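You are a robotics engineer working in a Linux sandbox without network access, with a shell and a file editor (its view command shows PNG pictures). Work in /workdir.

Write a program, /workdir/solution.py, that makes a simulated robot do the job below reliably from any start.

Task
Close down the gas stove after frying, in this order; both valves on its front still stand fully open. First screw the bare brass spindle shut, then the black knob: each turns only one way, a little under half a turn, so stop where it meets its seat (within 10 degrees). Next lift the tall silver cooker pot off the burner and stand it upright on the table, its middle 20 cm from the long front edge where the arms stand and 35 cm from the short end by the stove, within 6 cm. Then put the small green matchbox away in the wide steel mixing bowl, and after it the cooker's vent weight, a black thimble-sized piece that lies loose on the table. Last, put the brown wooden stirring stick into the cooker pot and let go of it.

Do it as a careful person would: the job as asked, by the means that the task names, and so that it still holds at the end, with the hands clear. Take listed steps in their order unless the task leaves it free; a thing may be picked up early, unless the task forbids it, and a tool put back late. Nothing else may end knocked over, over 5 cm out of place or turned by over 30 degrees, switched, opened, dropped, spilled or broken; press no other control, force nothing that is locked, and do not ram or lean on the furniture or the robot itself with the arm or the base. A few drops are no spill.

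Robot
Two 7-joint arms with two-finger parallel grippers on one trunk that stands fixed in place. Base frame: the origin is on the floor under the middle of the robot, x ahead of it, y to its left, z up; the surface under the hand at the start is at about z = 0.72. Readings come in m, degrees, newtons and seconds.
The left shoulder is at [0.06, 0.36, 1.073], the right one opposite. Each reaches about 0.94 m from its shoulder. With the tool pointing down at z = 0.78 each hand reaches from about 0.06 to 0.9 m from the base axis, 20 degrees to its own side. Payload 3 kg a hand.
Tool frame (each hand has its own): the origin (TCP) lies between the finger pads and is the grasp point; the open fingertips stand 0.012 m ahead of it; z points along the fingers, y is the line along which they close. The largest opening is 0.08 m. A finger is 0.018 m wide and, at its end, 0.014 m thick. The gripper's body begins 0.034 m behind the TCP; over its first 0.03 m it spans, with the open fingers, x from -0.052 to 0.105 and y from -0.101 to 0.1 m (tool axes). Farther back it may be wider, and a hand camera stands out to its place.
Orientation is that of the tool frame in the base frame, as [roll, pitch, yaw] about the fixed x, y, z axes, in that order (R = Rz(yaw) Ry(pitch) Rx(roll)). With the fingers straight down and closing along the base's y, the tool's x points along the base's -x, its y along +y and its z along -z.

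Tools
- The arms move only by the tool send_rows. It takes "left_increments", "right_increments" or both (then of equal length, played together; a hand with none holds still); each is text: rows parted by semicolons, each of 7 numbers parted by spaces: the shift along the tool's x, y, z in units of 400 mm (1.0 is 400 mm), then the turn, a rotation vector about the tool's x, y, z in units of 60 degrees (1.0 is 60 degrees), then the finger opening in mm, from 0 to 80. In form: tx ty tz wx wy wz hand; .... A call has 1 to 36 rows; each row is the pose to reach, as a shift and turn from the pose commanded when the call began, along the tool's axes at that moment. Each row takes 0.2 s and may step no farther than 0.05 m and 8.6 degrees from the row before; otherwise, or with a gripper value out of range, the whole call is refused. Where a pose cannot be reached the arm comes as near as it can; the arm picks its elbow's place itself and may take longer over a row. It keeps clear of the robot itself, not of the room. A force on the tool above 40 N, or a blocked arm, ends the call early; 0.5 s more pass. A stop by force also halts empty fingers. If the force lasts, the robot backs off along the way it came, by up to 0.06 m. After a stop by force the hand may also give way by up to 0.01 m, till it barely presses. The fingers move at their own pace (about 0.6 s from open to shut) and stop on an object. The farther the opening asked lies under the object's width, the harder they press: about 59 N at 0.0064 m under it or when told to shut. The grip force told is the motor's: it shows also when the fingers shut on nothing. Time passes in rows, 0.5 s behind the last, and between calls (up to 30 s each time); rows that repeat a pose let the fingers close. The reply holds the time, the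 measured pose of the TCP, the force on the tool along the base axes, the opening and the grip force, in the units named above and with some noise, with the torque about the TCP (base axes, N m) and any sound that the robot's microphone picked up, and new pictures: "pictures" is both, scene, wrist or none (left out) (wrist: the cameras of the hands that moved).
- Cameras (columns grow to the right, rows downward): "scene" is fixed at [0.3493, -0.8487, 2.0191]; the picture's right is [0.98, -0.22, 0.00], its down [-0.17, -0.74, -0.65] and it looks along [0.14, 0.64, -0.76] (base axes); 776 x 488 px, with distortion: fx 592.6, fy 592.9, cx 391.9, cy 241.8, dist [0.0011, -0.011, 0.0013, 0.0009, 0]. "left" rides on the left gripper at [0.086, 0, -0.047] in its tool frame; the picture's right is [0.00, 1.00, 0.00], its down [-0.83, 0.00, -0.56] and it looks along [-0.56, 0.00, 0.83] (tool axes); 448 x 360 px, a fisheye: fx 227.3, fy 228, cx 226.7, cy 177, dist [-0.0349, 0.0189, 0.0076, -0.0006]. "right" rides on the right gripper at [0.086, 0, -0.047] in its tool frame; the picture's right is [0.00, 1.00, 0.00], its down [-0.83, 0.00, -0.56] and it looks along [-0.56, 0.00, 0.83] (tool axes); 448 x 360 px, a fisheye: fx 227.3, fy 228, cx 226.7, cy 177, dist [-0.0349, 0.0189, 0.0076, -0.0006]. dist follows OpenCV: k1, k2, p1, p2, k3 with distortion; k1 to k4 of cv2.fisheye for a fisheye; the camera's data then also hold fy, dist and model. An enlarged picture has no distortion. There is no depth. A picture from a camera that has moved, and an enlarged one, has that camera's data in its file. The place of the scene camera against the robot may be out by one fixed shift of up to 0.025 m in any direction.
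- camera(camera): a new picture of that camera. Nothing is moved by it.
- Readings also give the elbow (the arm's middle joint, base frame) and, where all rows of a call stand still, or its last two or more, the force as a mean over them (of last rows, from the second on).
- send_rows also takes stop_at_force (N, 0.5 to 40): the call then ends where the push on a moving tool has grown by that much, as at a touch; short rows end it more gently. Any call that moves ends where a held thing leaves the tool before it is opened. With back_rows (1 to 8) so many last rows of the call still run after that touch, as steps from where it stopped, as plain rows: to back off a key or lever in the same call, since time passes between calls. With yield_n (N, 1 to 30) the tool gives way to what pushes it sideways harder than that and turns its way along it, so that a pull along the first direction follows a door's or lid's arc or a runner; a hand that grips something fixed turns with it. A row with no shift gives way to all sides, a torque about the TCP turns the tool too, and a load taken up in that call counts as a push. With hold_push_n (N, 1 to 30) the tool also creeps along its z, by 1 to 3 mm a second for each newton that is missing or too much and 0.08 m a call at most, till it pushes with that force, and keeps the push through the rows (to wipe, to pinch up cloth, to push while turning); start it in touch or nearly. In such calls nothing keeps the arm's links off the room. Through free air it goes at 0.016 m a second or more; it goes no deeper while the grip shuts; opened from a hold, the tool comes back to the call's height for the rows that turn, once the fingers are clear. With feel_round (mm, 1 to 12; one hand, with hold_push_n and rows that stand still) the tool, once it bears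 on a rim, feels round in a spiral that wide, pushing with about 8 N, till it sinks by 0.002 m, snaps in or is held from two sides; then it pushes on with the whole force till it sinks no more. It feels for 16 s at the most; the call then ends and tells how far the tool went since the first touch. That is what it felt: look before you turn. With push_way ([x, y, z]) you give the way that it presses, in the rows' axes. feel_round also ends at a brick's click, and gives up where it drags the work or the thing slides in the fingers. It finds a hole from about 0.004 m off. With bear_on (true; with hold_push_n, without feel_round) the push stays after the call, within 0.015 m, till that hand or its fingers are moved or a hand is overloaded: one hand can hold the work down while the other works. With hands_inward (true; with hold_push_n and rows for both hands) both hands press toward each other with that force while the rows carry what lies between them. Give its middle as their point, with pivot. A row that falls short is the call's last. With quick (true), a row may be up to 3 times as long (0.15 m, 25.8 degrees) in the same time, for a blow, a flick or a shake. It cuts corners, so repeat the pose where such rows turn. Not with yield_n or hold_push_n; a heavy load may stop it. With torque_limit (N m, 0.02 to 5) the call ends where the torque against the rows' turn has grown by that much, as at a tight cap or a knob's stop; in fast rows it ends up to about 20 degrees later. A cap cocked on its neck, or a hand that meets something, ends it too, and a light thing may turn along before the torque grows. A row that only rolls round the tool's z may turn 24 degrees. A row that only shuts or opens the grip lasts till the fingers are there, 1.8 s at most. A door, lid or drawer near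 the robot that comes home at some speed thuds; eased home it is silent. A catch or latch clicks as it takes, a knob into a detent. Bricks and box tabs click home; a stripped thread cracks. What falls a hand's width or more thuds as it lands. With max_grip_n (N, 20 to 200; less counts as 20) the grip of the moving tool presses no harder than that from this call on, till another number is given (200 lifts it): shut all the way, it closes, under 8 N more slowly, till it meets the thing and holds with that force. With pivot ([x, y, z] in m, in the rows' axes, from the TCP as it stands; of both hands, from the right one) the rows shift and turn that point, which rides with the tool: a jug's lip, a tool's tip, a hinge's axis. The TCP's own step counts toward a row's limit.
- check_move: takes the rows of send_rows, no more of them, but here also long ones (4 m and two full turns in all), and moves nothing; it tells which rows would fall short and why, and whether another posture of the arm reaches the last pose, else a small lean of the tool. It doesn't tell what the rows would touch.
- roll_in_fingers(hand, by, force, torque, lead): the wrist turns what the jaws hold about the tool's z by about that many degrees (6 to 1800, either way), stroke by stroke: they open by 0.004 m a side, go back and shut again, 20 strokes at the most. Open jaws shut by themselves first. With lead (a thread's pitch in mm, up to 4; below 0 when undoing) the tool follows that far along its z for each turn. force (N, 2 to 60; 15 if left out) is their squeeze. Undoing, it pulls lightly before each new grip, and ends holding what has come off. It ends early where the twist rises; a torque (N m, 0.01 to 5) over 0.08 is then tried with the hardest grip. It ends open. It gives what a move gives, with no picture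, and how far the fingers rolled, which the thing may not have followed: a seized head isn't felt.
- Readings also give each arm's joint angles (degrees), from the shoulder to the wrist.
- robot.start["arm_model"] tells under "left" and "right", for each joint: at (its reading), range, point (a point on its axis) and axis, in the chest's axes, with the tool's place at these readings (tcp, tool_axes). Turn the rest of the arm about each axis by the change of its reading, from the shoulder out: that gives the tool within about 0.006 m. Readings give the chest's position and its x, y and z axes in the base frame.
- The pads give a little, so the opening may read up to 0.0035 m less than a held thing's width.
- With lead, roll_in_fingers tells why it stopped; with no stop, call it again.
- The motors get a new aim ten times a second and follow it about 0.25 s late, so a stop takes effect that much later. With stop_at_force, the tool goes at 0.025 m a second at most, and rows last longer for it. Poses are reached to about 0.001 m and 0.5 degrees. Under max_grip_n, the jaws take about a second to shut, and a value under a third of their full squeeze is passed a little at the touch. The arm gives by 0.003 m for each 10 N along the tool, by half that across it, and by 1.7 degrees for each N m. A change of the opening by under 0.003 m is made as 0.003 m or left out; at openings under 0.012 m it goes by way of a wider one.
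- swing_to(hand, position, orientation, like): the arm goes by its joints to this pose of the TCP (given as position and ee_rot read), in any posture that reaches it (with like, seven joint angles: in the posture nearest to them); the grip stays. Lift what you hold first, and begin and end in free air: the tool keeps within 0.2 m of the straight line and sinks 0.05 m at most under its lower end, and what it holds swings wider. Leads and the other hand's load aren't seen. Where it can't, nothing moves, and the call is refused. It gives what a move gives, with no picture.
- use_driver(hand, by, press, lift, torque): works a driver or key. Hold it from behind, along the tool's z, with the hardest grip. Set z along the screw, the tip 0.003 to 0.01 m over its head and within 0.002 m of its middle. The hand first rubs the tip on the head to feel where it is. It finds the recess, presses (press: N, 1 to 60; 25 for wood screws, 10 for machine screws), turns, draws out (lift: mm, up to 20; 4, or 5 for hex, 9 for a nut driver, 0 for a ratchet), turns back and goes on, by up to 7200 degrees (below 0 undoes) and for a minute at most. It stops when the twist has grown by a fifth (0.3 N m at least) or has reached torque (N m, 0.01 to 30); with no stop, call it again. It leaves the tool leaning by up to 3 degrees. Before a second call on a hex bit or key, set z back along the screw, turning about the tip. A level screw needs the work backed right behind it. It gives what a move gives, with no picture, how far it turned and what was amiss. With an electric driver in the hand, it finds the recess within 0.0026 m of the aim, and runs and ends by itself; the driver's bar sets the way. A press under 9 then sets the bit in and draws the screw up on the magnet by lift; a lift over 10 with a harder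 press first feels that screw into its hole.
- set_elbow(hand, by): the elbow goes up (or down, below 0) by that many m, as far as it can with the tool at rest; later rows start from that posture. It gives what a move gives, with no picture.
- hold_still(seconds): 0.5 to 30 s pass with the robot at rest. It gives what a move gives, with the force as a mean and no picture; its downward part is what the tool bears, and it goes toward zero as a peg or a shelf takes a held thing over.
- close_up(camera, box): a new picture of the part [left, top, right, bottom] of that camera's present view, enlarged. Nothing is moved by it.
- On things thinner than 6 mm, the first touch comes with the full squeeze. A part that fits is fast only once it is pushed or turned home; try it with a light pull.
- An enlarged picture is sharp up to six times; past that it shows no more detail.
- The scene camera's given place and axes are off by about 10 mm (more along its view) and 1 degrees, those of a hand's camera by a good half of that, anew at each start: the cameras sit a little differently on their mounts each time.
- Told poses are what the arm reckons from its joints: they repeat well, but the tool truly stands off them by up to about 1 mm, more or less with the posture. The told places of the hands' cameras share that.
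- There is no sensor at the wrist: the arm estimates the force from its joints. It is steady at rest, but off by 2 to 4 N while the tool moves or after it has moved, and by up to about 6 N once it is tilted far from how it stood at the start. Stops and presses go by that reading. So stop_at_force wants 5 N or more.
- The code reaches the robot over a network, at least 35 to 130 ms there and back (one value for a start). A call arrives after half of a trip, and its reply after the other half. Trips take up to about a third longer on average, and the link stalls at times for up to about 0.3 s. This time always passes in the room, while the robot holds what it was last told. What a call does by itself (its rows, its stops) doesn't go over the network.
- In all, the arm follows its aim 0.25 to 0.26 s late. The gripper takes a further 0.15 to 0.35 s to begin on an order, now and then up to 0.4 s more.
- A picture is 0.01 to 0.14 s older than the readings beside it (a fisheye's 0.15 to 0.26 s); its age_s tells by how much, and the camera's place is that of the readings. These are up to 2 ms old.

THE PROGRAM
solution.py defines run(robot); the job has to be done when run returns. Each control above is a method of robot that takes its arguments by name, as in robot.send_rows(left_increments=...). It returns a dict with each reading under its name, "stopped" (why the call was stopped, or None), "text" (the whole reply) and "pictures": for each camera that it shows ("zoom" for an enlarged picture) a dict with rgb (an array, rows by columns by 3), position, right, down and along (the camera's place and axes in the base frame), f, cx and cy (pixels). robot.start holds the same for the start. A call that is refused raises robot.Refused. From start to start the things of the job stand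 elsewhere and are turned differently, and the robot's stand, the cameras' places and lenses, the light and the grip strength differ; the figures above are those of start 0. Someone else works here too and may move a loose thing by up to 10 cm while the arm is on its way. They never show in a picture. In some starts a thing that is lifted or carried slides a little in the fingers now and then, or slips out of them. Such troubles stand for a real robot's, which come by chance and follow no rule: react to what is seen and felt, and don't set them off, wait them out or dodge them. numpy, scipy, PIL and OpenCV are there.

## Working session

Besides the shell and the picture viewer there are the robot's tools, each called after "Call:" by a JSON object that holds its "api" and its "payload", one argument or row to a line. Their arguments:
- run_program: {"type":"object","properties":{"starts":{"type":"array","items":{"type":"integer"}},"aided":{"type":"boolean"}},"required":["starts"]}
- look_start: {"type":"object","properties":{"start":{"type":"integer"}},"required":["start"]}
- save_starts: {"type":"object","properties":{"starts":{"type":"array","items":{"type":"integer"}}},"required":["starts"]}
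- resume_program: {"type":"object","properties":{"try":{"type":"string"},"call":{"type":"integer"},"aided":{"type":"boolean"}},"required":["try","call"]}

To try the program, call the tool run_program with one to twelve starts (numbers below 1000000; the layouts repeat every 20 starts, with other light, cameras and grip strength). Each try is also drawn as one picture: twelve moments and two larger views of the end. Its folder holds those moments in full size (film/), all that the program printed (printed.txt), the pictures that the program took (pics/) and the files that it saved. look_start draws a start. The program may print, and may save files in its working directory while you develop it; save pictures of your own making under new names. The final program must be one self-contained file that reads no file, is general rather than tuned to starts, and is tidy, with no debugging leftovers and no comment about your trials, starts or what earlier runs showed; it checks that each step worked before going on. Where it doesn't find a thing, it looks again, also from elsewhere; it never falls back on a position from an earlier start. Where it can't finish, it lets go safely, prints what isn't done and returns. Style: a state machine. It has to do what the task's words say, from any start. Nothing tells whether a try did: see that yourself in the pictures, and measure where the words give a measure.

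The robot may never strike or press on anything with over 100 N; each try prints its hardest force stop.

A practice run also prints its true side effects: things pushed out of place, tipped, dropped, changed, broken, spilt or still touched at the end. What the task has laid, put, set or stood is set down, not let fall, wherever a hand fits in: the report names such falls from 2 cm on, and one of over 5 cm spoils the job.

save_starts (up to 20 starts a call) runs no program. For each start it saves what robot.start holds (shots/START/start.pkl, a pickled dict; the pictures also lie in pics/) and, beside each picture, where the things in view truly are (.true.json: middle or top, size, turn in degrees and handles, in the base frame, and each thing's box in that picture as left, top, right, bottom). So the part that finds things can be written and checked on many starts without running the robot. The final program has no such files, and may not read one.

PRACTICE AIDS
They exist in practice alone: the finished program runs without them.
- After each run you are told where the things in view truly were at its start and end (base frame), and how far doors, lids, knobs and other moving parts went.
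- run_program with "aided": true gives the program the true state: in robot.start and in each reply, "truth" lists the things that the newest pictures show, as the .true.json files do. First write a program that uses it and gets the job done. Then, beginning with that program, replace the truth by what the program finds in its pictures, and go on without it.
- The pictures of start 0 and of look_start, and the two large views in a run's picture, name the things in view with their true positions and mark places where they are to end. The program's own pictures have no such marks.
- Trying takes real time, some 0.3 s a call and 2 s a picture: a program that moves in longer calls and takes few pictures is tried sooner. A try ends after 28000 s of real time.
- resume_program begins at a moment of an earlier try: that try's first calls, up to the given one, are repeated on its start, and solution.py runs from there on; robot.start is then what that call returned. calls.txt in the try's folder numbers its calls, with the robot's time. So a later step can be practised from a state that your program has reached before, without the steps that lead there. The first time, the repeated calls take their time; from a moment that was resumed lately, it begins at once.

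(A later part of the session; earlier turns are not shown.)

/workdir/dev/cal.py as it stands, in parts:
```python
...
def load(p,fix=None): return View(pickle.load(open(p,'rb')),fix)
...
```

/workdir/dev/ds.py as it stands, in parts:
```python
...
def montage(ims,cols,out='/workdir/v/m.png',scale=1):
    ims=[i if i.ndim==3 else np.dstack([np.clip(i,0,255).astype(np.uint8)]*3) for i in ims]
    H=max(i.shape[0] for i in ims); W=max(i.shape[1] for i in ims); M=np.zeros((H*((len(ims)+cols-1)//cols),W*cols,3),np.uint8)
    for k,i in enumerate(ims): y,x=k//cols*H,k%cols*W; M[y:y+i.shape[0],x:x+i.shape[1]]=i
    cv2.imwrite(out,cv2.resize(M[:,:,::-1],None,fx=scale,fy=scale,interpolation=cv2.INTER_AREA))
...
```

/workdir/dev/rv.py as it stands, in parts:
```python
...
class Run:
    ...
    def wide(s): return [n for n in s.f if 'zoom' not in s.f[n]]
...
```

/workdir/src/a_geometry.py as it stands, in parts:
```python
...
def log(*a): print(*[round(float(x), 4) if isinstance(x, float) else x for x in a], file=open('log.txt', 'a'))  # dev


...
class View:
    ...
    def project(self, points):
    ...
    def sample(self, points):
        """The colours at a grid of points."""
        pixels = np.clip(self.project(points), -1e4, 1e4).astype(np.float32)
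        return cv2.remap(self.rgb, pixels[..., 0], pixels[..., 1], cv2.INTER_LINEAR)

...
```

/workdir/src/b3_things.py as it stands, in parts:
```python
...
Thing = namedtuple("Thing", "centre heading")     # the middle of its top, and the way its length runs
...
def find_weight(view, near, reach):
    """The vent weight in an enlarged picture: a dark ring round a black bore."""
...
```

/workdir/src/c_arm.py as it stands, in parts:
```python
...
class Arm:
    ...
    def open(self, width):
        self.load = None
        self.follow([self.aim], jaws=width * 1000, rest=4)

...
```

Call:
{"api": "run_program", "payload": {
  "starts": [0,11,17]
}}

```text
start 0: the program ran to its end; ended at 1060 s after 473 calls; force stops 1, the hardest at 40 N; side effects: cooker vent weight was let fall 4 cm into its place; picture: runs/019_start0/film.png
truly, at the start (base frame, m): black gas knob middle [0.661, -0.092, 0.795], turned to 160.0 degrees (shut 0.0, open 160.0); pressure cooker pot middle [0.833, 0.253, 0.913], turned -90.0 degrees; cooking table top [0.535, -0.316, 0.72], turned -90.0 degrees; matchbox middle [0.572, 0.228, 0.727], turned -42.0 degrees; steel mixing bowl middle [0.272, -0.136, 0.751], turned 73.0 degrees; cooker vent weight middle [0.279, -0.287, 0.729], turned 101.0 degrees; wooden stirring stick middle [0.303, 0.286, 0.724], turned 175.0 degrees; plus key middle [0.703, -0.107, 0.9], slid to -0.0 (shut 0.0, open 0.002); power key middle [0.694, -0.147, 0.898], slid to -0.0 (shut 0.0, open 0.002); minus key middle [0.709, -0.017, 0.9], slid to -0.0 (shut 0.0, open 0.002); blue jar lid middle [0.598, -0.189, 0.838], turned -90.0 degrees; egg middle [0.824, -0.102, 0.927], turned 169.0 degrees; egg middle [0.83, -0.048, 0.927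], turned 22.0 degrees
truly, at the end (base frame, m): black gas knob middle [0.661, -0.092, 0.795], turned to 0.0 degrees (shut 0.0, open 160.0); pressure cooker pot middle [0.372, 0.067, 0.788], turned -101.0 degrees; cooking table top [0.535, -0.316, 0.72], turned -90.0 degrees; matchbox middle [0.271, -0.109, 0.731], turned -89.0 degrees; steel mixing bowl middle [0.272, -0.136, 0.751], turned 73.0 degrees; cooker vent weight middle [0.277, -0.151, 0.733], turned 171.0 degrees; wooden stirring stick middle [0.303, 0.286, 0.724], turned 175.0 degrees
truly, parts that move: black gas knob turns from 0 (shut) to 160 (open) degrees: 160 at the start, -0 to 160 on the way, 0 at the end; plus key slides from 0 (shut) to 2 (open) mm: -0 at the start, -0 to -0 on the way, -0 at the end; power key slides from 0 (shut) to 2 (open) mm: -0 at the start, -0 to -0 on the way, -0 at the end; minus key slides from 0 (shut) to 2 (open) mm: -0 at the start, -0 to -0 on the way, -0 at the end; brass gas spindle turns from 0 (shut) to 160 (open) degrees: 160 at the start, -0 to 160 on the way, 0 at the end; matchbox tray slides from 0 (shut) to 36 (open) mm: 0 at the start, 0 to 0.2 on the way, 0.2 at the end
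pot: the pot does not stand at its place
stick: the stick is not seen from close by
stick: the stick is not seen from close by
stick: the stick is not seen from close by
stick: the stick is not seen from close by
stick: the stick is not seen from close by
stick: the stick is not seen from close by
not done: put the stick in the pot

start 11: the program ran to its end; ended at 565 s after 437 calls; force stops 0; side effects: matchbox was dropped, not set down; cooker weight was dropped, not set down; matchbox was let fall 5 cm into its place; cooker vent weight was let fall 6 cm into its place; picture: runs/019_start11/film.png
truly, at the start (base frame, m): black gas knob middle [0.711, -0.092, 0.795], turned to 160.0 degrees (shut 0.0, open 160.0); pressure cooker pot middle [0.883, 0.253, 0.913], turned -90.0 degrees; cooking table top [0.585, -0.316, 0.72], turned -90.0 degrees; matchbox middle [0.622, 0.228, 0.727], turned -42.0 degrees; steel mixing bowl middle [0.337, -0.162, 0.751], turned -178.0 degrees; cooker vent weight middle [0.296, -0.315, 0.729], turned 159.0 degrees; wooden stirring stick middle [0.374, 0.159, 0.724], turned -102.0 degrees; power key middle [0.744, -0.147, 0.898], slid to -0.0 (shut 0.0, open 0.002); plus key middle [0.753, -0.107, 0.9], slid to -0.0 (shut 0.0, open 0.002); blue jar lid middle [0.648, -0.189, 0.838], turned -90.0 degrees; minus key middle [0.759, -0.017, 0.9], slid to -0.0 (shut 0.0, open 0.002); egg middle [0.873, -0.102, 0.927], turned 169.0 degrees; egg middle [0.88, -0.048, 0.927], turned 22.0 degrees; turmeric jar middle [0.648, -0.189, 0.781], turned -90.0 degrees; egg middle [0.925, -0.106, 0.927], turned -178.0 degrees; induction cooktop middle [0.882, -0.073, 0.872], turned -94.0 degrees
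truly, at the end (base frame, m): black gas knob middle [0.711, -0.092, 0.795], turned to 0.0 degrees (shut 0.0, open 160.0); pressure cooker pot middle [0.426, 0.072, 0.788], turned -90.0 degrees; cooking table top [0.585, -0.316, 0.72], turned -90.0 degrees; matchbox middle [0.325, -0.168, 0.731], turned 45.0 degrees; steel mixing bowl middle [0.337, -0.162, 0.751], turned -178.0 degrees; cooker vent weight middle [0.356, -0.141, 0.733], turned 110.0 degrees; wooden stirring stick middle [0.397, 0.372, 0.724], turned 0.0 degrees
truly, parts that move: black gas knob turns from 0 (shut) to 160 (open) degrees: 160 at the start, -0 to 160 on the way, 0 at the end; power key slides from 0 (shut) to 2 (open) mm: -0 at the start, -0 to -0 on the way, -0 at the end; plus key slides from 0 (shut) to 2 (open) mm: -0 at the start, -0 to -0 on the way, -0 at the end; minus key slides from 0 (shut) to 2 (open) mm: -0 at the start, -0 to -0 on the way, -0 at the end; brass gas spindle turns from 0 (shut) to 160 (open) degrees: 160 at the start, -0 to 160 on the way, 0 at the end; matchbox tray slides from 0 (shut) to 36 (open) mm: 0 at the start, 0 to 0 on the way, 0 at the end
stick: the stick is not seen from close by
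stick: the stick is not seen from close by
stick: the stick is not seen from close by
stick: the stick is not seen from close by
stick: the stick is not seen from close by
stick: the stick is not seen from close by
not done: put the stick in the pot

start 17: the program ran to its end; ended at 558 s after 424 calls; force stops 2, the hardest at 53 N; side effects: cooker weight was dropped, not set down; cooker vent weight was let fall 5 cm into its place; picture: runs/019_start17/film.png
truly, at the start (base frame, m): brass gas spindle middle [0.711, 0.322, 0.795], turned to 160.0 degrees (shut 0.0, open 160.0); black gas knob middle [0.711, -0.042, 0.795], turned to 160.0 degrees (shut 0.0, open 160.0); pressure cooker pot middle [0.883, 0.303, 0.913], turned -90.0 degrees; cooking table top [0.585, -0.266, 0.72], turned -90.0 degrees; matchbox middle [0.622, 0.278, 0.727], turned -42.0 degrees; steel mixing bowl middle [0.43, -0.11, 0.751], turned -90.0 degrees; cooker vent weight middle [0.441, -0.215, 0.729], turned 46.0 degrees; wooden stirring stick middle [0.369, 0.226, 0.724], turned 148.0 degrees; power key middle [0.744, -0.097, 0.898], slid to -0.0 (shut 0.0, open 0.002); plus key middle [0.753, -0.057, 0.9], slid to -0.0 (shut 0.0, open 0.002); minus key middle [0.759, 0.033, 0.9], slid to -0.0 (shut 0.0, open 0.002); egg middle [0.874, -0.052, 0.927], turned 169.0 degrees; blue jar lid middle [0.648, -0.139, 0.838], turned -90.0 degrees; egg middle [0.88, 0.002, 0.927], turned 22.0 degrees; egg middle [0.925, -0.056, 0.927], turned -178.0 degrees; induction cooktop middle [0.883, -0.023, 0.872], turned -94.0 degrees
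truly, at the end (base frame, m): brass gas spindle middle [0.711, 0.322, 0.795], turned to 0.0 degrees (shut 0.0, open 160.0); black gas knob middle [0.711, -0.042, 0.795], turned to 0.0 degrees (shut 0.0, open 160.0); pressure cooker pot middle [0.436, 0.122, 0.788], turned -92.0 degrees; cooking table top [0.585, -0.266, 0.72], turned -90.0 degrees; matchbox middle [0.449, -0.09, 0.731], turned -134.0 degrees; steel mixing bowl middle [0.43, -0.111, 0.751], turned -90.0 degrees; cooker vent weight middle [0.419, -0.116, 0.733], turned -4.0 degrees; wooden stirring stick middle [0.405, 0.425, 0.724], turned 180.0 degrees
truly, parts that move: brass gas spindle turns from 0 (shut) to 160 (open) degrees: 160 at the start, -0 to 160 on the way, 0 at the end; black gas knob turns from 0 (shut) to 160 (open) degrees: 160 at the start, -0 to 160 on the way, 0 at the end; power key slides from 0 (shut) to 2 (open) mm: -0 at the start, -0 to -0 on the way, -0 at the end; plus key slides from 0 (shut) to 2 (open) mm: -0 at the start, -0 to -0 on the way, -0 at the end; minus key slides from 0 (shut) to 2 (open) mm: -0 at the start, -0 to -0 on the way, -0 at the end; matchbox tray slides from 0 (shut) to 36 (open) mm: 0 at the start, 0 to 0.1 on the way, 0.1 at the end
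make_room: the left arm was stopped (stopped in row 4 (left hand): the force on the tool passed its limit at 53 N (the readings are from after the stop); the commanded pose is now the measured one)
make_room: no hand gets at the weight
weight: no hand gets at the weight
weight: no hand gets at the weight
weight: the left arm was stopped (stopped in row 4 (left hand): the force on the tool passed its limit at 40 N (the readings are from after the stop); the commanded pose is now the measured one)
weight: no hand gets at the weight
stick: the left hand does not get into the pot
stick: the left hand does not get into the pot
stick: the left hand does not get into the pot
stick: the left hand does not get into the pot
stick: the left hand does not get into the pot
stick: the left hand does not get into the pot
not done: put the stick in the pot
```

```bash
cd /workdir; cat > dev/lg.sh <<'E'
#!/bin/sh
# lg.sh run [from-pattern] [lines]
sed -n "/${2:-STATE make_room}/,\$p" /workdir/runs/$1/log.txt | sed 's/stopped in row \([0-9]*\) ([a-z]* hand): the force on the tool changed by as much as was asked[^[]*/touch row \1 /; s/Thing(centre=array//; s/array//; s/(the readings are[^[]*//' | head -${3:-70} | cut -c1-190
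E
chmod +x dev/lg.sh; dev/lg.sh 019_start0 "STATE pot" 48; echo; dev/lg.sh 019_start11 "STATE make_room" 42; echo; dev/lg.sh 019_start17 "STATE make_room" 75 | grep -v '^spot\|bore'
```

```text
STATE pot
pot ([0.829, 0.252, 0.98 ]), heading=0.0) [0.7, 0.44, 0.27]
pot up [ 1.9 -0.8 -8. ] 0.0047
stop left touch row 5 [0.2759 0.0737 0.8482] [ 0.7 -0.1 -8.3] 0.0043
pot down 0.0252 [ 0.7 -0.1 -8.3]
pot ([0.3568, 0.0673, 0.855 ]), heading=0.0) [0.66, 0.31, 0.22]
SETBACK pot the pot does not stand at its place
STATE pot
pot ([0.3568, 0.0673, 0.855 ]), heading=0.0) [0.64, 0.29, 0.2]
pot up [ 1.3  0.6 -8.8] 0.003
stop left stopped in row 8 (left hand): the force on the tool passed its limit at 40 N [0.2762 0.0735 0.8329] [ 0.2  0.3 -9.4] 0.003
pot down 0.0099 [ 0.2  0.3 -9.4]
stop left touch row 1 [0.2757 0.0735 0.8333] [ 0.3  0.2 -9.9] 0.003
pot ([0.3688, 0.0663, 0.855 ]), heading=0.0) [0.66, 0.32, 0.28]
STATE matchbox
grasp matchbox left [0.5722 0.2241 0.7359] [(3.55, 'l', True), (4.16, 'l', False), (4.73, 'l', False)] -42 -15
spot left matchbox (([0.5715, 0.2294, 0.735 ]), 137)
down 0.002 [ 0.2 -1.2 -0.1]
shut 0.0357 0.036 [ 0.1 -1.4 -0.1]
place matchbox [ 0.2653 -0.1228  0.752 ] [1.13] -75 0
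vessel ([ 0.2754, -0.1319,  0.782 ]), heading=0.0) [0.77, 0.22, 0.21]
lowered 0.002 [ 0.4 -0.5  0.4] 0.0356
STATE weight
grasp weight left [ 0.2776 -0.2876  0.7359] [(0.57, 'r', False), (0.57, 'r', False), (0.58, 'r', False)] -135 15
  bore [ 0.2816 -0.2856  0.73  ] [1.64]
spot left weight (([ 0.2802, -0.2854,  0.738 ]), 0)
down 0.0025 [ 0.3 -0.8  1. ]
shut 0.0181 0.019 [ 0.3 -1.   0.9]
place weight [ 0.2803 -0.1583  0.7853] [2.96] -75 30
vessel ([ 0.2734, -0.1319,  0.782 ]), heading=0.0) [0.66, 0.24, 0.23]
lowered 0.0021 [ 0.1 -1.3  0.3] 0.0181
STATE stick
short left [0.24 0.66 1.18] [-1.9 -2.3 -0.5] 0.4 [-7.5, -51.2, -35.9, 137.0, -26.9, 88.2, -31.0]
grasp stick right [0.2245 0.2927 0.734 ] [(0.52, 'r', True), (0.67, 'r', False), (0.9, 'r', False)] 174 0
short right [0.2245 0.2927 0.934 ] [ 1.2 -1.7 -3.4] 0.4 [48.5, 34.5, 32.1, 96.5, -21.1, 55.6, -86.2]
spot right stick None
short right [ 0.24 -0.66  1.18] [-4.8 -0.5 -1.4] 0.5 [-19.5, -45.7, -29.2, 137.6, -20.3, 84.6, -38.3]
spot left stick (([0.3048, 0.2843, 0.726 ]), -6)
grasp stick right [0.2251 0.2922 0.734 ] [(0.52, 'r', True), (0.67, 'r', False), (0.9, 'r', False)] 174 0
short right [0.2251 0.2922 0.934 ] [-4.2 -0.5 -1.6] 0.4 [47.0, 35.0, 34.4, 96.5, -23.0, 56.1, -84.9]
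spot right stick None
short right [ 0.24 -0.66  1.18] [-0.4 -0.8 -3.2] 0.3 [-22.5, -43.9, -27.1, 137.8, -18.4, 83.2, -40.2]
spot left stick (([0.3046, 0.2848, 0.726 ]), -6)
grasp stick right [0.225  0.2929 0.734 ] [(0.52, 'r', True), (0.67, 'r', False), (0.9, 'r', False)] 174 0
short right [0.225  0.2929 0.934 ] [-5.8  0.   1.7] 0.4 [45.8, 35.3, 36.2, 96.3, -24.0, 56.6, -84.1]
spot right stick None
short right [ 0.24 -0.66  1.18] [-1.3 -0.3 -5. ] 0.6 [-24.1, -43.4, -26.2, 138.0, -17.3, 82.9, -41.3]
spot left stick (([0.3034, 0.2847, 0.726 ]), -6)

STATE make_room
spot left bowl (([ 0.3361, -0.1592,  0.782 ]), 0)
spot left stick (([0.3738, 0.1563, 0.726 ]), 78)
room stick True False 1.0887
grasp stick left [0.3738 0.1563 0.734 ] [(0.0, 'l', True), (0.0, 'r', False), (0.12, 'l', False)] -102 0
spot left stick (([0.3729, 0.1592, 0.726 ]), 78)
down 0.0006 [ 0.  -0.2  1.7]
shut 0.0203 0.014 [-0.1  0.   1. ]
aside stick [0.3973 0.3725 0.7371] 0
spot left stick (([0.3966, 0.3716, 0.726 ]), 179)
room weight False True 1.5178
grasp weight left [ 0.6015 -0.086   0.734 ] [(1.52, 'l', True), (1.55, 'l', False), (1.58, 'r', False)] -15 0
  bore [ 0.6345 -0.143   0.73  ] []
  bore [ 0.6145 -0.145   0.73  ] []
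  bore [ 0.6485 -0.102   0.73  ] []
  bore [ 0.6575 -0.067   0.73  ] []
spot left weight None
  bore [ 0.6181 -0.1516  0.73  ] []
  bore [ 0.5761 -0.1138  0.73  ] []
  bore [ 0.5929 -0.0844  0.73  ] []
  bore [ 0.6153 -0.0914  0.73  ] []
spot left weight None
  bore [ 0.6349 -0.0994  0.73  ] []
  bore [0.7007 0.3262 0.73  ] []
  bore [ 0.6979 -0.1078  0.73  ] []
  bore [ 0.6419 -0.1218  0.73  ] []
spot left weight None
  bore [ 0.6321 -0.0932  0.73  ] []
  bore [ 0.6965 -0.0722  0.73  ] []
  bore [0.7021 0.3408 0.73  ] []
  bore [ 0.6111 -0.1492  0.73  ] []
spot left weight None
  bore [ 0.6069 -0.161   0.73  ] []
  bore [ 0.6167 -0.1442  0.73  ] []
  bore [ 0.3003 -0.3136  0.73  ] [0.78]
spot right weight (([ 0.2969, -0.315 ,  0.738 ]), 0)
grasp weight right [ 0.2969 -0.315   0.7359] [(0.47, 'r', False), (0.47, 'r', False), (0.47, 'r', False)] 120 -15
  bore [ 0.2949 -0.312   0.73  ] [1.29]
spot right weight (([ 0.2975, -0.317 ,  0.738 ]), 0)
down 0.0008 [-1.2  0.6 -0.5]
shut 0.0182 0.019 [-1.7  0.8 -0.4]
aside weight [ 0.4377 -0.4266  0.7358] 30

STATE make_room
room stick True False 0.3337
grasp stick left [0.3693 0.2245 0.734 ] [(0.0, 'l', True), (0.01, 'r', False), (0.13, 'r', False)] -32 0
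down 0.0001 [ 1.2  0.5 -3. ]
shut 0.0203 0.014 [ 1.3  0.4 -2.9]
aside stick [0.4031 0.4257 0.7369] 0
room weight False True 2.206
grasp weight left [ 0.6318 -0.0344  0.7359] [(2.21, 'l', True), (2.33, 'r', False), (2.6, 'l', False)] -15 -15
stop left stopped in row 4 (left hand): the force on the tool passed its limit at 53 N [ 0.6368 -0.0312  0.8093] [-1.7 -0.4 -0.3] 0.0374
SETBACK make_room the left arm was stopped (stopped in row 4 (left hand): the force on the tool passed its limit at 53 N 
STATE make_room
room stick False False 0.2381
room weight False True 2.3142
grasp weight left [ 0.638  -0.0278  0.7359] [(2.31, 'l', True), (2.44, 'r', False), (2.85, 'r', False)] -15 -15
SETBACK make_room no hand gets at the weight
STATE make_room
room stick False False 0.2348
room weight False False 1.323
STATE pot
pot ([0.88 , 0.302, 0.98 ]), heading=0.0) [0.7, 0.38, 0.2]
pot up [ -0.2  -0.6 -11.2] 0.0049
stop left touch row 8 [0.3385 0.124  0.8308] [-0.6 -1.7 -8.2] 0.0046
pot down 0.0087 [-0.6 -1.7 -8.2]
stop left touch row 1 [0.3377 0.1243 0.8315] [ -0.9  -0.6 -10.3] 0.0046
pot ([0.4312, 0.1218, 0.855 ]), heading=0.0) [0.7, 0.2, 0.19]
STATE matchbox
grasp matchbox left [0.6238 0.2755 0.7359] [(3.95, 'l', True), (4.74, 'l', False), (5.26, 'l', False)] -42 -15
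down 0.002 [-0.1 -0.6 -3.1]
shut 0.0357 0.036 [-0.1 -0.5 -3.2]
place matchbox [ 0.4362 -0.0985  0.752 ] [1.21] -135 0
vessel ([ 0.4307, -0.1077,  0.782 ]), heading=0.0) [0.62, 0.27, 0.26]
stop left touch row 11 [ 0.4399 -0.0989  0.7567] [-1.2 -1.2 -3. ] 0.0353
lowered 0.0048 [-1.2 -1.2 -3. ] 0.0353
STATE weight
grasp weight left [ 0.5922 -0.0634  0.734 ] [(1.52, 'l', True), (1.7, 'r', False), (1.76, 'r', False)] -30 0
```

```bash
cd /workdir; dev/lg.sh 019_start11 "STATE pot" 28| grep -v 'bore'; echo;  dev/lg.sh 019_start17 "STATE weight" 200 | grep -v '^spot\|bore' | tail -32|head -22; echo; head -30 runs/019_start17/log.txt | grep -i 'bore\|weight'; grep -n "stop_at_force" runs/019_start0/calls.txt | sed -n '7,12p' | cut -c1-260; python3 - <<'E'
exec(open('/workdir/dev/rv.py').read())
R=Run('019_start0'); w=R.wide(); print(w)
R2=Run('019_start11'); w2=R2.wide(); print(w2)
E
```

```text
STATE pot
pot ([0.878, 0.252, 0.98 ]), heading=0.0) [0.79, 0.38, 0.22]
pot up [-0.5  1.2 -9.7] 0.0049
short left [0.3297 0.0726 0.861 ] [-1.6  2.6  1.1] 0.2 [-6.3, -1.6, 53.8, 157.9, 3.9, 23.2, -46.2]
stop left touch row 7 [0.3296 0.0723 0.8359] [ 0.7  1.2 -6.4] 0.0047
pot down 0.0129 [ 0.7  1.2 -6.4]
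pot ([0.4207, 0.0696, 0.855 ]), heading=0.0) [0.74, 0.22, 0.21]
STATE matchbox
grasp matchbox left [0.6205 0.2257 0.7369] [(3.88, 'l', True), (4.0, 'l', False), (4.95, 'l', False)] -135 30
short left [0.6205 0.2257 0.8669] [-0.7 -0.3 -3.5] 0.8 [-29.6, 31.7, 49.3, 123.7, -78.1, 49.6, -60.5]
spot left matchbox (([0.6216, 0.2283, 0.735 ]), 138)
down 0.0011 [-0.2  1.5  0.7]
shut 0.0497 0.05 [-0.3  1.6  0.8]
place matchbox [ 0.3275 -0.1666  0.8009] [3.65] -45 30
vessel ([ 0.3341, -0.1602,  0.782 ]), heading=0.0) [0.53, 0.21, 0.2]
lowered 0.001 [0.5 0.2 0.7] 0.0493
STATE weight
short left [0.24 0.66 1.18] [ 2.2  2.4 -2.5] 0.2 [-142.7, 87.0, 135.8, 131.2, -53.7, 120.1, -0.1]
grasp weight right [ 0.4385 -0.426   0.734 ] [(0.0, 'r', True), (0.0, 'r', False), (0.0, 'r', False)] 30 0
spot right weight (([ 0.4389, -0.4264,  0.738 ]), 0)
down 0.0019 [-0.5 -0.4  0.5]
shut 0.0182 0.019 [-0.6 -0.4  0.6]
place weight [ 0.3539 -0.1415  0.798 ] [3.51] 75 0
vessel ([ 0.3371, -0.1602,  0.782 ]), heading=0.0) [0.75, 0.27, 0.2]
lowered 0.0026 [0.6 0.8 0. ] 0.018
short right [ 0.3569 -0.1415  0.938 ] [-2.1  0.6  2.1] 0.6 [-37.7, -71.0, 76.5, 154.3, 70.0, 78.3, -87.7]
STATE stick

stop left stopped in row 4 (left hand): the force on the tool passed its limit at 40 N [ 0.6355 -0.0292  0.8082] [ 1.1  0.8 -2.5] 0.0364
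SETBACK weight the left arm was stopped (stopped in row 4 (left hand): the force on the tool passed its limit at 40 N 
STATE weight
grasp weight left [ 0.6382 -0.027   0.7359] [(2.29, 'l', True), (2.42, 'r', False), (2.85, 'r', False)] -15 -15
SETBACK weight no hand gets at the weight
STATE weight
grasp weight left [ 0.6306 -0.0348  0.7359] [(2.16, 'l', True), (2.28, 'r', False), (2.52, 'l', False)] -15 -15
grasp weight right [ 0.6586 -0.0104  0.7359] [(3.93, 'r', True), (3.94, 'l', False), (3.99, 'l', False)] 0 -15
short right [ 0.6586 -0.0104  0.8659] [-0.2 -1.3 -4. ] 0.4 [23.7, 35.8, 7.6, 103.3, -24.1, 30.4, 49.2]
short right [ 0.24 -0.66  1.18] [ 2.8 -1.7  0.1] 0.4 [-13.8, -46.6, -32.5, 136.5, -22.7, 85.7, -35.7]
grasp weight right [ 0.444  -0.214   0.7359] [(1.36, 'r', True), (1.41, 'r', False), (1.55, 'l', False)] 90 -15
down 0.0003 [0.8 1.1 0.7]
shut 0.0182 0.019 [1.5 0.7 1.2]
place weight [ 0.4115 -0.1228  0.7905] [3.19] 45 -30
vessel ([ 0.4289, -0.1125,  0.782 ]), heading=0.0) [0.74, 0.38, 0.3]
lowered 0.0004 [-1.3 -0.4  2.4] 0.0182
STATE stick
grasp stick left [0.3236 0.4229 0.734 ] [(0.23, 'l', True), (0.38, 'l', False), (0.7, 'l', False)] 0 0
down 0.0009 [-0.2 -0.7 -2.1]
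shut 0.0157 0.014 [-0.1 -0.8 -2. ]
SETBACK stick the left hand does not get into the pot
STATE stick

  bore [ 0.6138 -0.09    0.73  ] []
  bore [ 0.5998 -0.0746  0.73  ] []
  bore [ 0.513  -0.1614  0.73  ] []
  bore [ 0.59   -0.1488  0.73  ] []
spot left weight None
  bore [ 0.6376 -0.0462  0.73  ] [0.3]
spot left weight (array([ 0.6318, -0.0344,  0.738 ]), 0)
[4, 10, 14, 17, 21, 23, 25, 32, 39, 47, 52, 55, 60, 64, 68, 77, 86, 94, 103, 111, 120, 128, 131, 148, 152, 173, 177, 182, 185, 199, 202, 217, 222, 224, 228, 233, 238, 252, 255, 260, 264, 269, 278, 283, 288, 293, 298, 303, 308, 311, 316, 319, 325, 329, 333, 337, 341, 344, 349, 352, 357, 360, 364, 368, 373, 377, 383, 387, 391, 395, 399, 402, 406, 410, 414, 417, 421, 425, 429, 432, 436, 440, 445, 449, 454, 459, 464, 468, 473, 478, 483, 487, 492, 497, 502, 506, 510, 513, 518, 521, 525, 528]
[4, 10, 14, 17, 21, 23, 25, 30, 32, 36, 39, 41, 47, 50, 55, 63, 72, 81, 89, 98, 106, 114, 117, 134, 138, 163, 166, 172, 175, 177, 182, 190, 194, 201, 207, 213, 221, 233, 236, 241, 249, 253, 268, 274, 276, 280, 293, 298, 306, 309, 313, 317, 324, 329, 331, 334, 336, 339, 342, 345, 347, 350, 352, 355, 357, 360, 362, 365, 368, 371, 373, 376, 378, 381, 383, 386, 388, 391, 393, 397, 399, 402, 404, 407, 409, 412, 414, 417, 419, 423, 425, 428, 430, 433, 435, 438, 440, 443, 445, 448, 450, 454, 456, 459, 461, 464, 466, 469, 471, 474, 476, 479, 481]
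```

```bash
cd /workdir; cat dev/kin.py | head -50; python3 - <<'E'
import pickle
s=pickle.load(open('/workdir/shots/0/start.pkl','rb'))
print(s['arm_model']['left'])
E
grep -c check_move runs/019_start0/calls.txt; sed -n '218,226p' runs/019_start0/calls.txt | cut -c1-250; python3 - <<'E'
exec(open('/workdir/dev/rv.py').read())
R=Run('019_start0'); R2=Run('019_start11'); R3=Run('019_start17')
montage([R[278].rgb,R[283].rgb,R2[329].rgb,R2[331].rgb,R3[R3.wide()[-2]].rgb,R3[R3.wide()[-1]].rgb,R[264].rgb,R[269].rgb,R2[324].rgb],3)
E
```

```text
import pickle,numpy as np
from scipy.spatial.transform import Rotation as Rot
from scipy.optimize import least_squares
np.set_printoptions(precision=3, suppress=True, linewidth=160)
def rot(axis,deg): a=np.asarray(axis,float); return Rot.from_rotvec(a/np.linalg.norm(a)*np.radians(deg)).as_matrix()
class Kin:
    def __init__(s,m,chest):
        s.at=np.array(m['at']); s.lim=np.array(m['range']); s.pt=np.array(m['point'])+chest; s.ax=np.array(m['axis']); s.ax/=np.linalg.norm(s.ax,axis=1,keepdims=True)
        s.tcp=np.array(m['tcp'])+chest; s.R=Rot.from_matrix(np.array(m['tool_axes']).T).as_matrix()
    def fk(s,q):
        R=np.eye(3); t=np.zeros(3); P=[];A=[]
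        Rs=Rot.from_rotvec(s.ax*np.radians(q-s.at)[:,None]).as_matrix()
        for i in range(7):
            P.append(R@s.pt[i]+t); A.append(R@s.ax[i])
            t=t+R@(s.pt[i]-Rs[i]@s.pt[i]); R=R@Rs[i]
        return R@s.tcp+t,R@s.R,np.array(P),np.array(A)
    def ik(s,p,R,q,it=60):
        q=np.array(q,float)
        for _ in range(it):
            t,Rt,P,A=s.fk(q); e=np.r_[p-t,0.3*Rot.from_matrix(R@Rt.T).as_rotvec()]
            if np.abs(e).max()<1e-5: return q
            J=np.r_[np.cross(A,t-P).T,0.3*A.T]; d=np.degrees(J.T@np.linalg.solve(J@J.T+1e-5*np.eye(6),e))
            q=np.clip(q+d*min(1,20/np.abs(d).max()),s.lim[:,0],s.lim[:,1])
        return None
    def margin(s,q): return np.minimum(q-s.lim[:,0],s.lim[:,1]-q).min()
st=pickle.load(open('/workdir/shots/0/start.pkl','rb'))
K={h:Kin(st['arm_model'][h],np.array(st['chest position'])) for h in('left','right')}
a=np.array([-0.848,0,0.530]); a/=np.linalg.norm(a); u=np.array([a[2],0,-a[0]]); Y=np.array([0,1.,0])
def frame(z,y): return np.stack([np.cross(y,z),y,z],1)
def fam(h,p,R,n=150,seed=0):
    rng=np.random.default_rng(seed); k=K[h]; S=[]
    for _ in range(n):
        q=k.ik(p,R,rng.uniform(k.lim[:,0],k.lim[:,1])*[0.7,1,0.7,1,1,1,1])
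        if q is not None and abs(q[0])<110: S.append(q)
    S.sort(key=k.margin,reverse=True); out=[]
    for q in S:
        if all(np.abs(q-o).max()>45 for o in out): out.append(q)
    return out
if __name__=='__main__':
    print(K['left'].fk(np.array([-7.9, 32.9, 16.3, 124.6, -163.8, 36.4, 4.5]))[0])
    for off in ((0,-0.05,0),(0.1,0.1,0)):
        for name,p in (('spindle',np.array([0.671,0.272,0.788])+a*0.02),('knob',np.array([0.671,-0.05,0.788])+a*0.03)):
            print(off,name)
            for q in fam('left',p+off,frame(-a,-Y))[:6]:
                P=K['left'].fk(q)[2]; print('   ',q.round(0),round(K['left'].margin(q)),'elbow',P[3],'wrist',P[5])
{'at': [-1.8, -17.17, -3.09, 112.72, -0.93, 84.38, -4.58], 'range': [[-164.0, 164.0], [-99.0, 99.0], [-164.0, 164.0], [6.0, 174.0], [-164.0, 164.0], [-33.0, 179.0], [-209.0, 119.0]], 'point': [[0.06, 0.36, 0.0], [0.06, 0.36, 0.0], [-0.0332, 0.3571, 0.3019], [0.0453, 0.364, 0.3262], [0.4341, 0.397, 0.371], [0.4341, 0.397, 0.371], [0.5219, 0.4042, 0.2641]], 'axis': [[0.0, 0.0, -1.0], [-0.0313, 0.9995, 0.0], [0.295, 0.0092, -0.9554], [-0.0827, 0.9964, -0.0159], [-0.992, -0.0808, 0.0972], [-0.0812, 0.9967, 0.0003], [-0.0008, -0.0003, 1.0]], 'slides': [False, False, False, False, False, False, False], 'tcp': [0.522, 0.4042, 0.1641], 'tool_axes': [[-1.0, -0.0013, -0.0008], [-0.0013, 1.0, 0.0003], [0.0008, 0.0003, -1.0]]}
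40
218 341.4 s send_rows
219 341.5 s camera
220 344.1 s send_rows
221 347.8 s send_rows
222 349.8 s send_rows
223 349.9 s camera
224 350.1 s check_move
225 355.3 s send_rows
226 356.1 s send_rows
```

View /workdir/v/m.png

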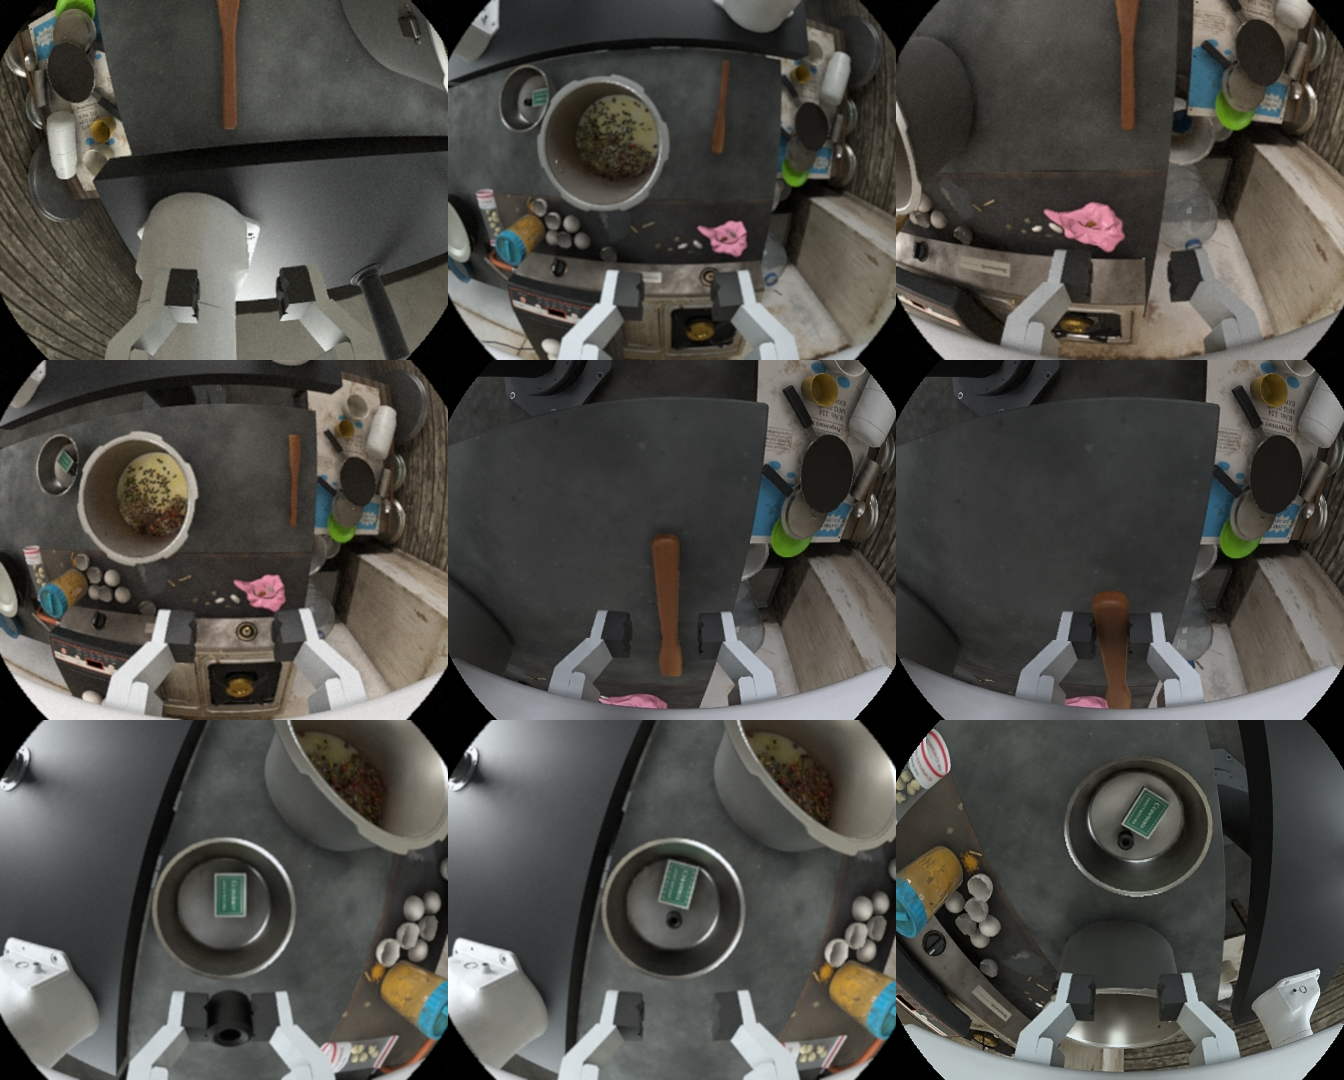

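```bash
cd /workdir; cat > dev/t9.py <<'E'
exec(open('/workdir/dev/rv.py').read())
import re
def bores(run):
    R=Run(run); L=[l for l in open(R.d+'/log.txt') if 'bore' in l]; out=[]
    Zs=[n for n in R.f if 'zoom' in R.f[n]]; k=0
    for l in L:
        p=np.array([float(x) for x in re.findall(r'-?\d+\.\d*',l.split(']')[0])])
        while k<len(Zs):
            v=R[Zs[k]]; k+=1
            if np.abs(v.project(p)-224).max()<45 and Zs[k-1]>20: out.append((v,p,R[max(n for n in R.wide() if n<Zs[k-1])])); break
    return out
if __name__=='__main__':
    ims=[]
    for run in sys.argv[1:]:
        for v,p,w in bores(run):
            t=find_weight(v,p,0.015)
            if t is None: continue
            g=np.arange(-.03,.03,.0004); im=v.sample(t.centre+g[:,None,None]*X+g[:,None]*Y); cv2.putText(im,str(find_weight.score[0])+' %.2f'%np.linalg.norm(v.position-p),(2,14),0,0.5,(255,255,0)); ims.append(im)
    montage(ims,8)
E
python3 dev/t9.py 019_start0 019_start11 019_start17; grep -c bore runs/019*/log.txt
```

```text
runs/019_start0/log.txt:16
runs/019_start11/log.txt:24
runs/019_start17/log.txt:100
```

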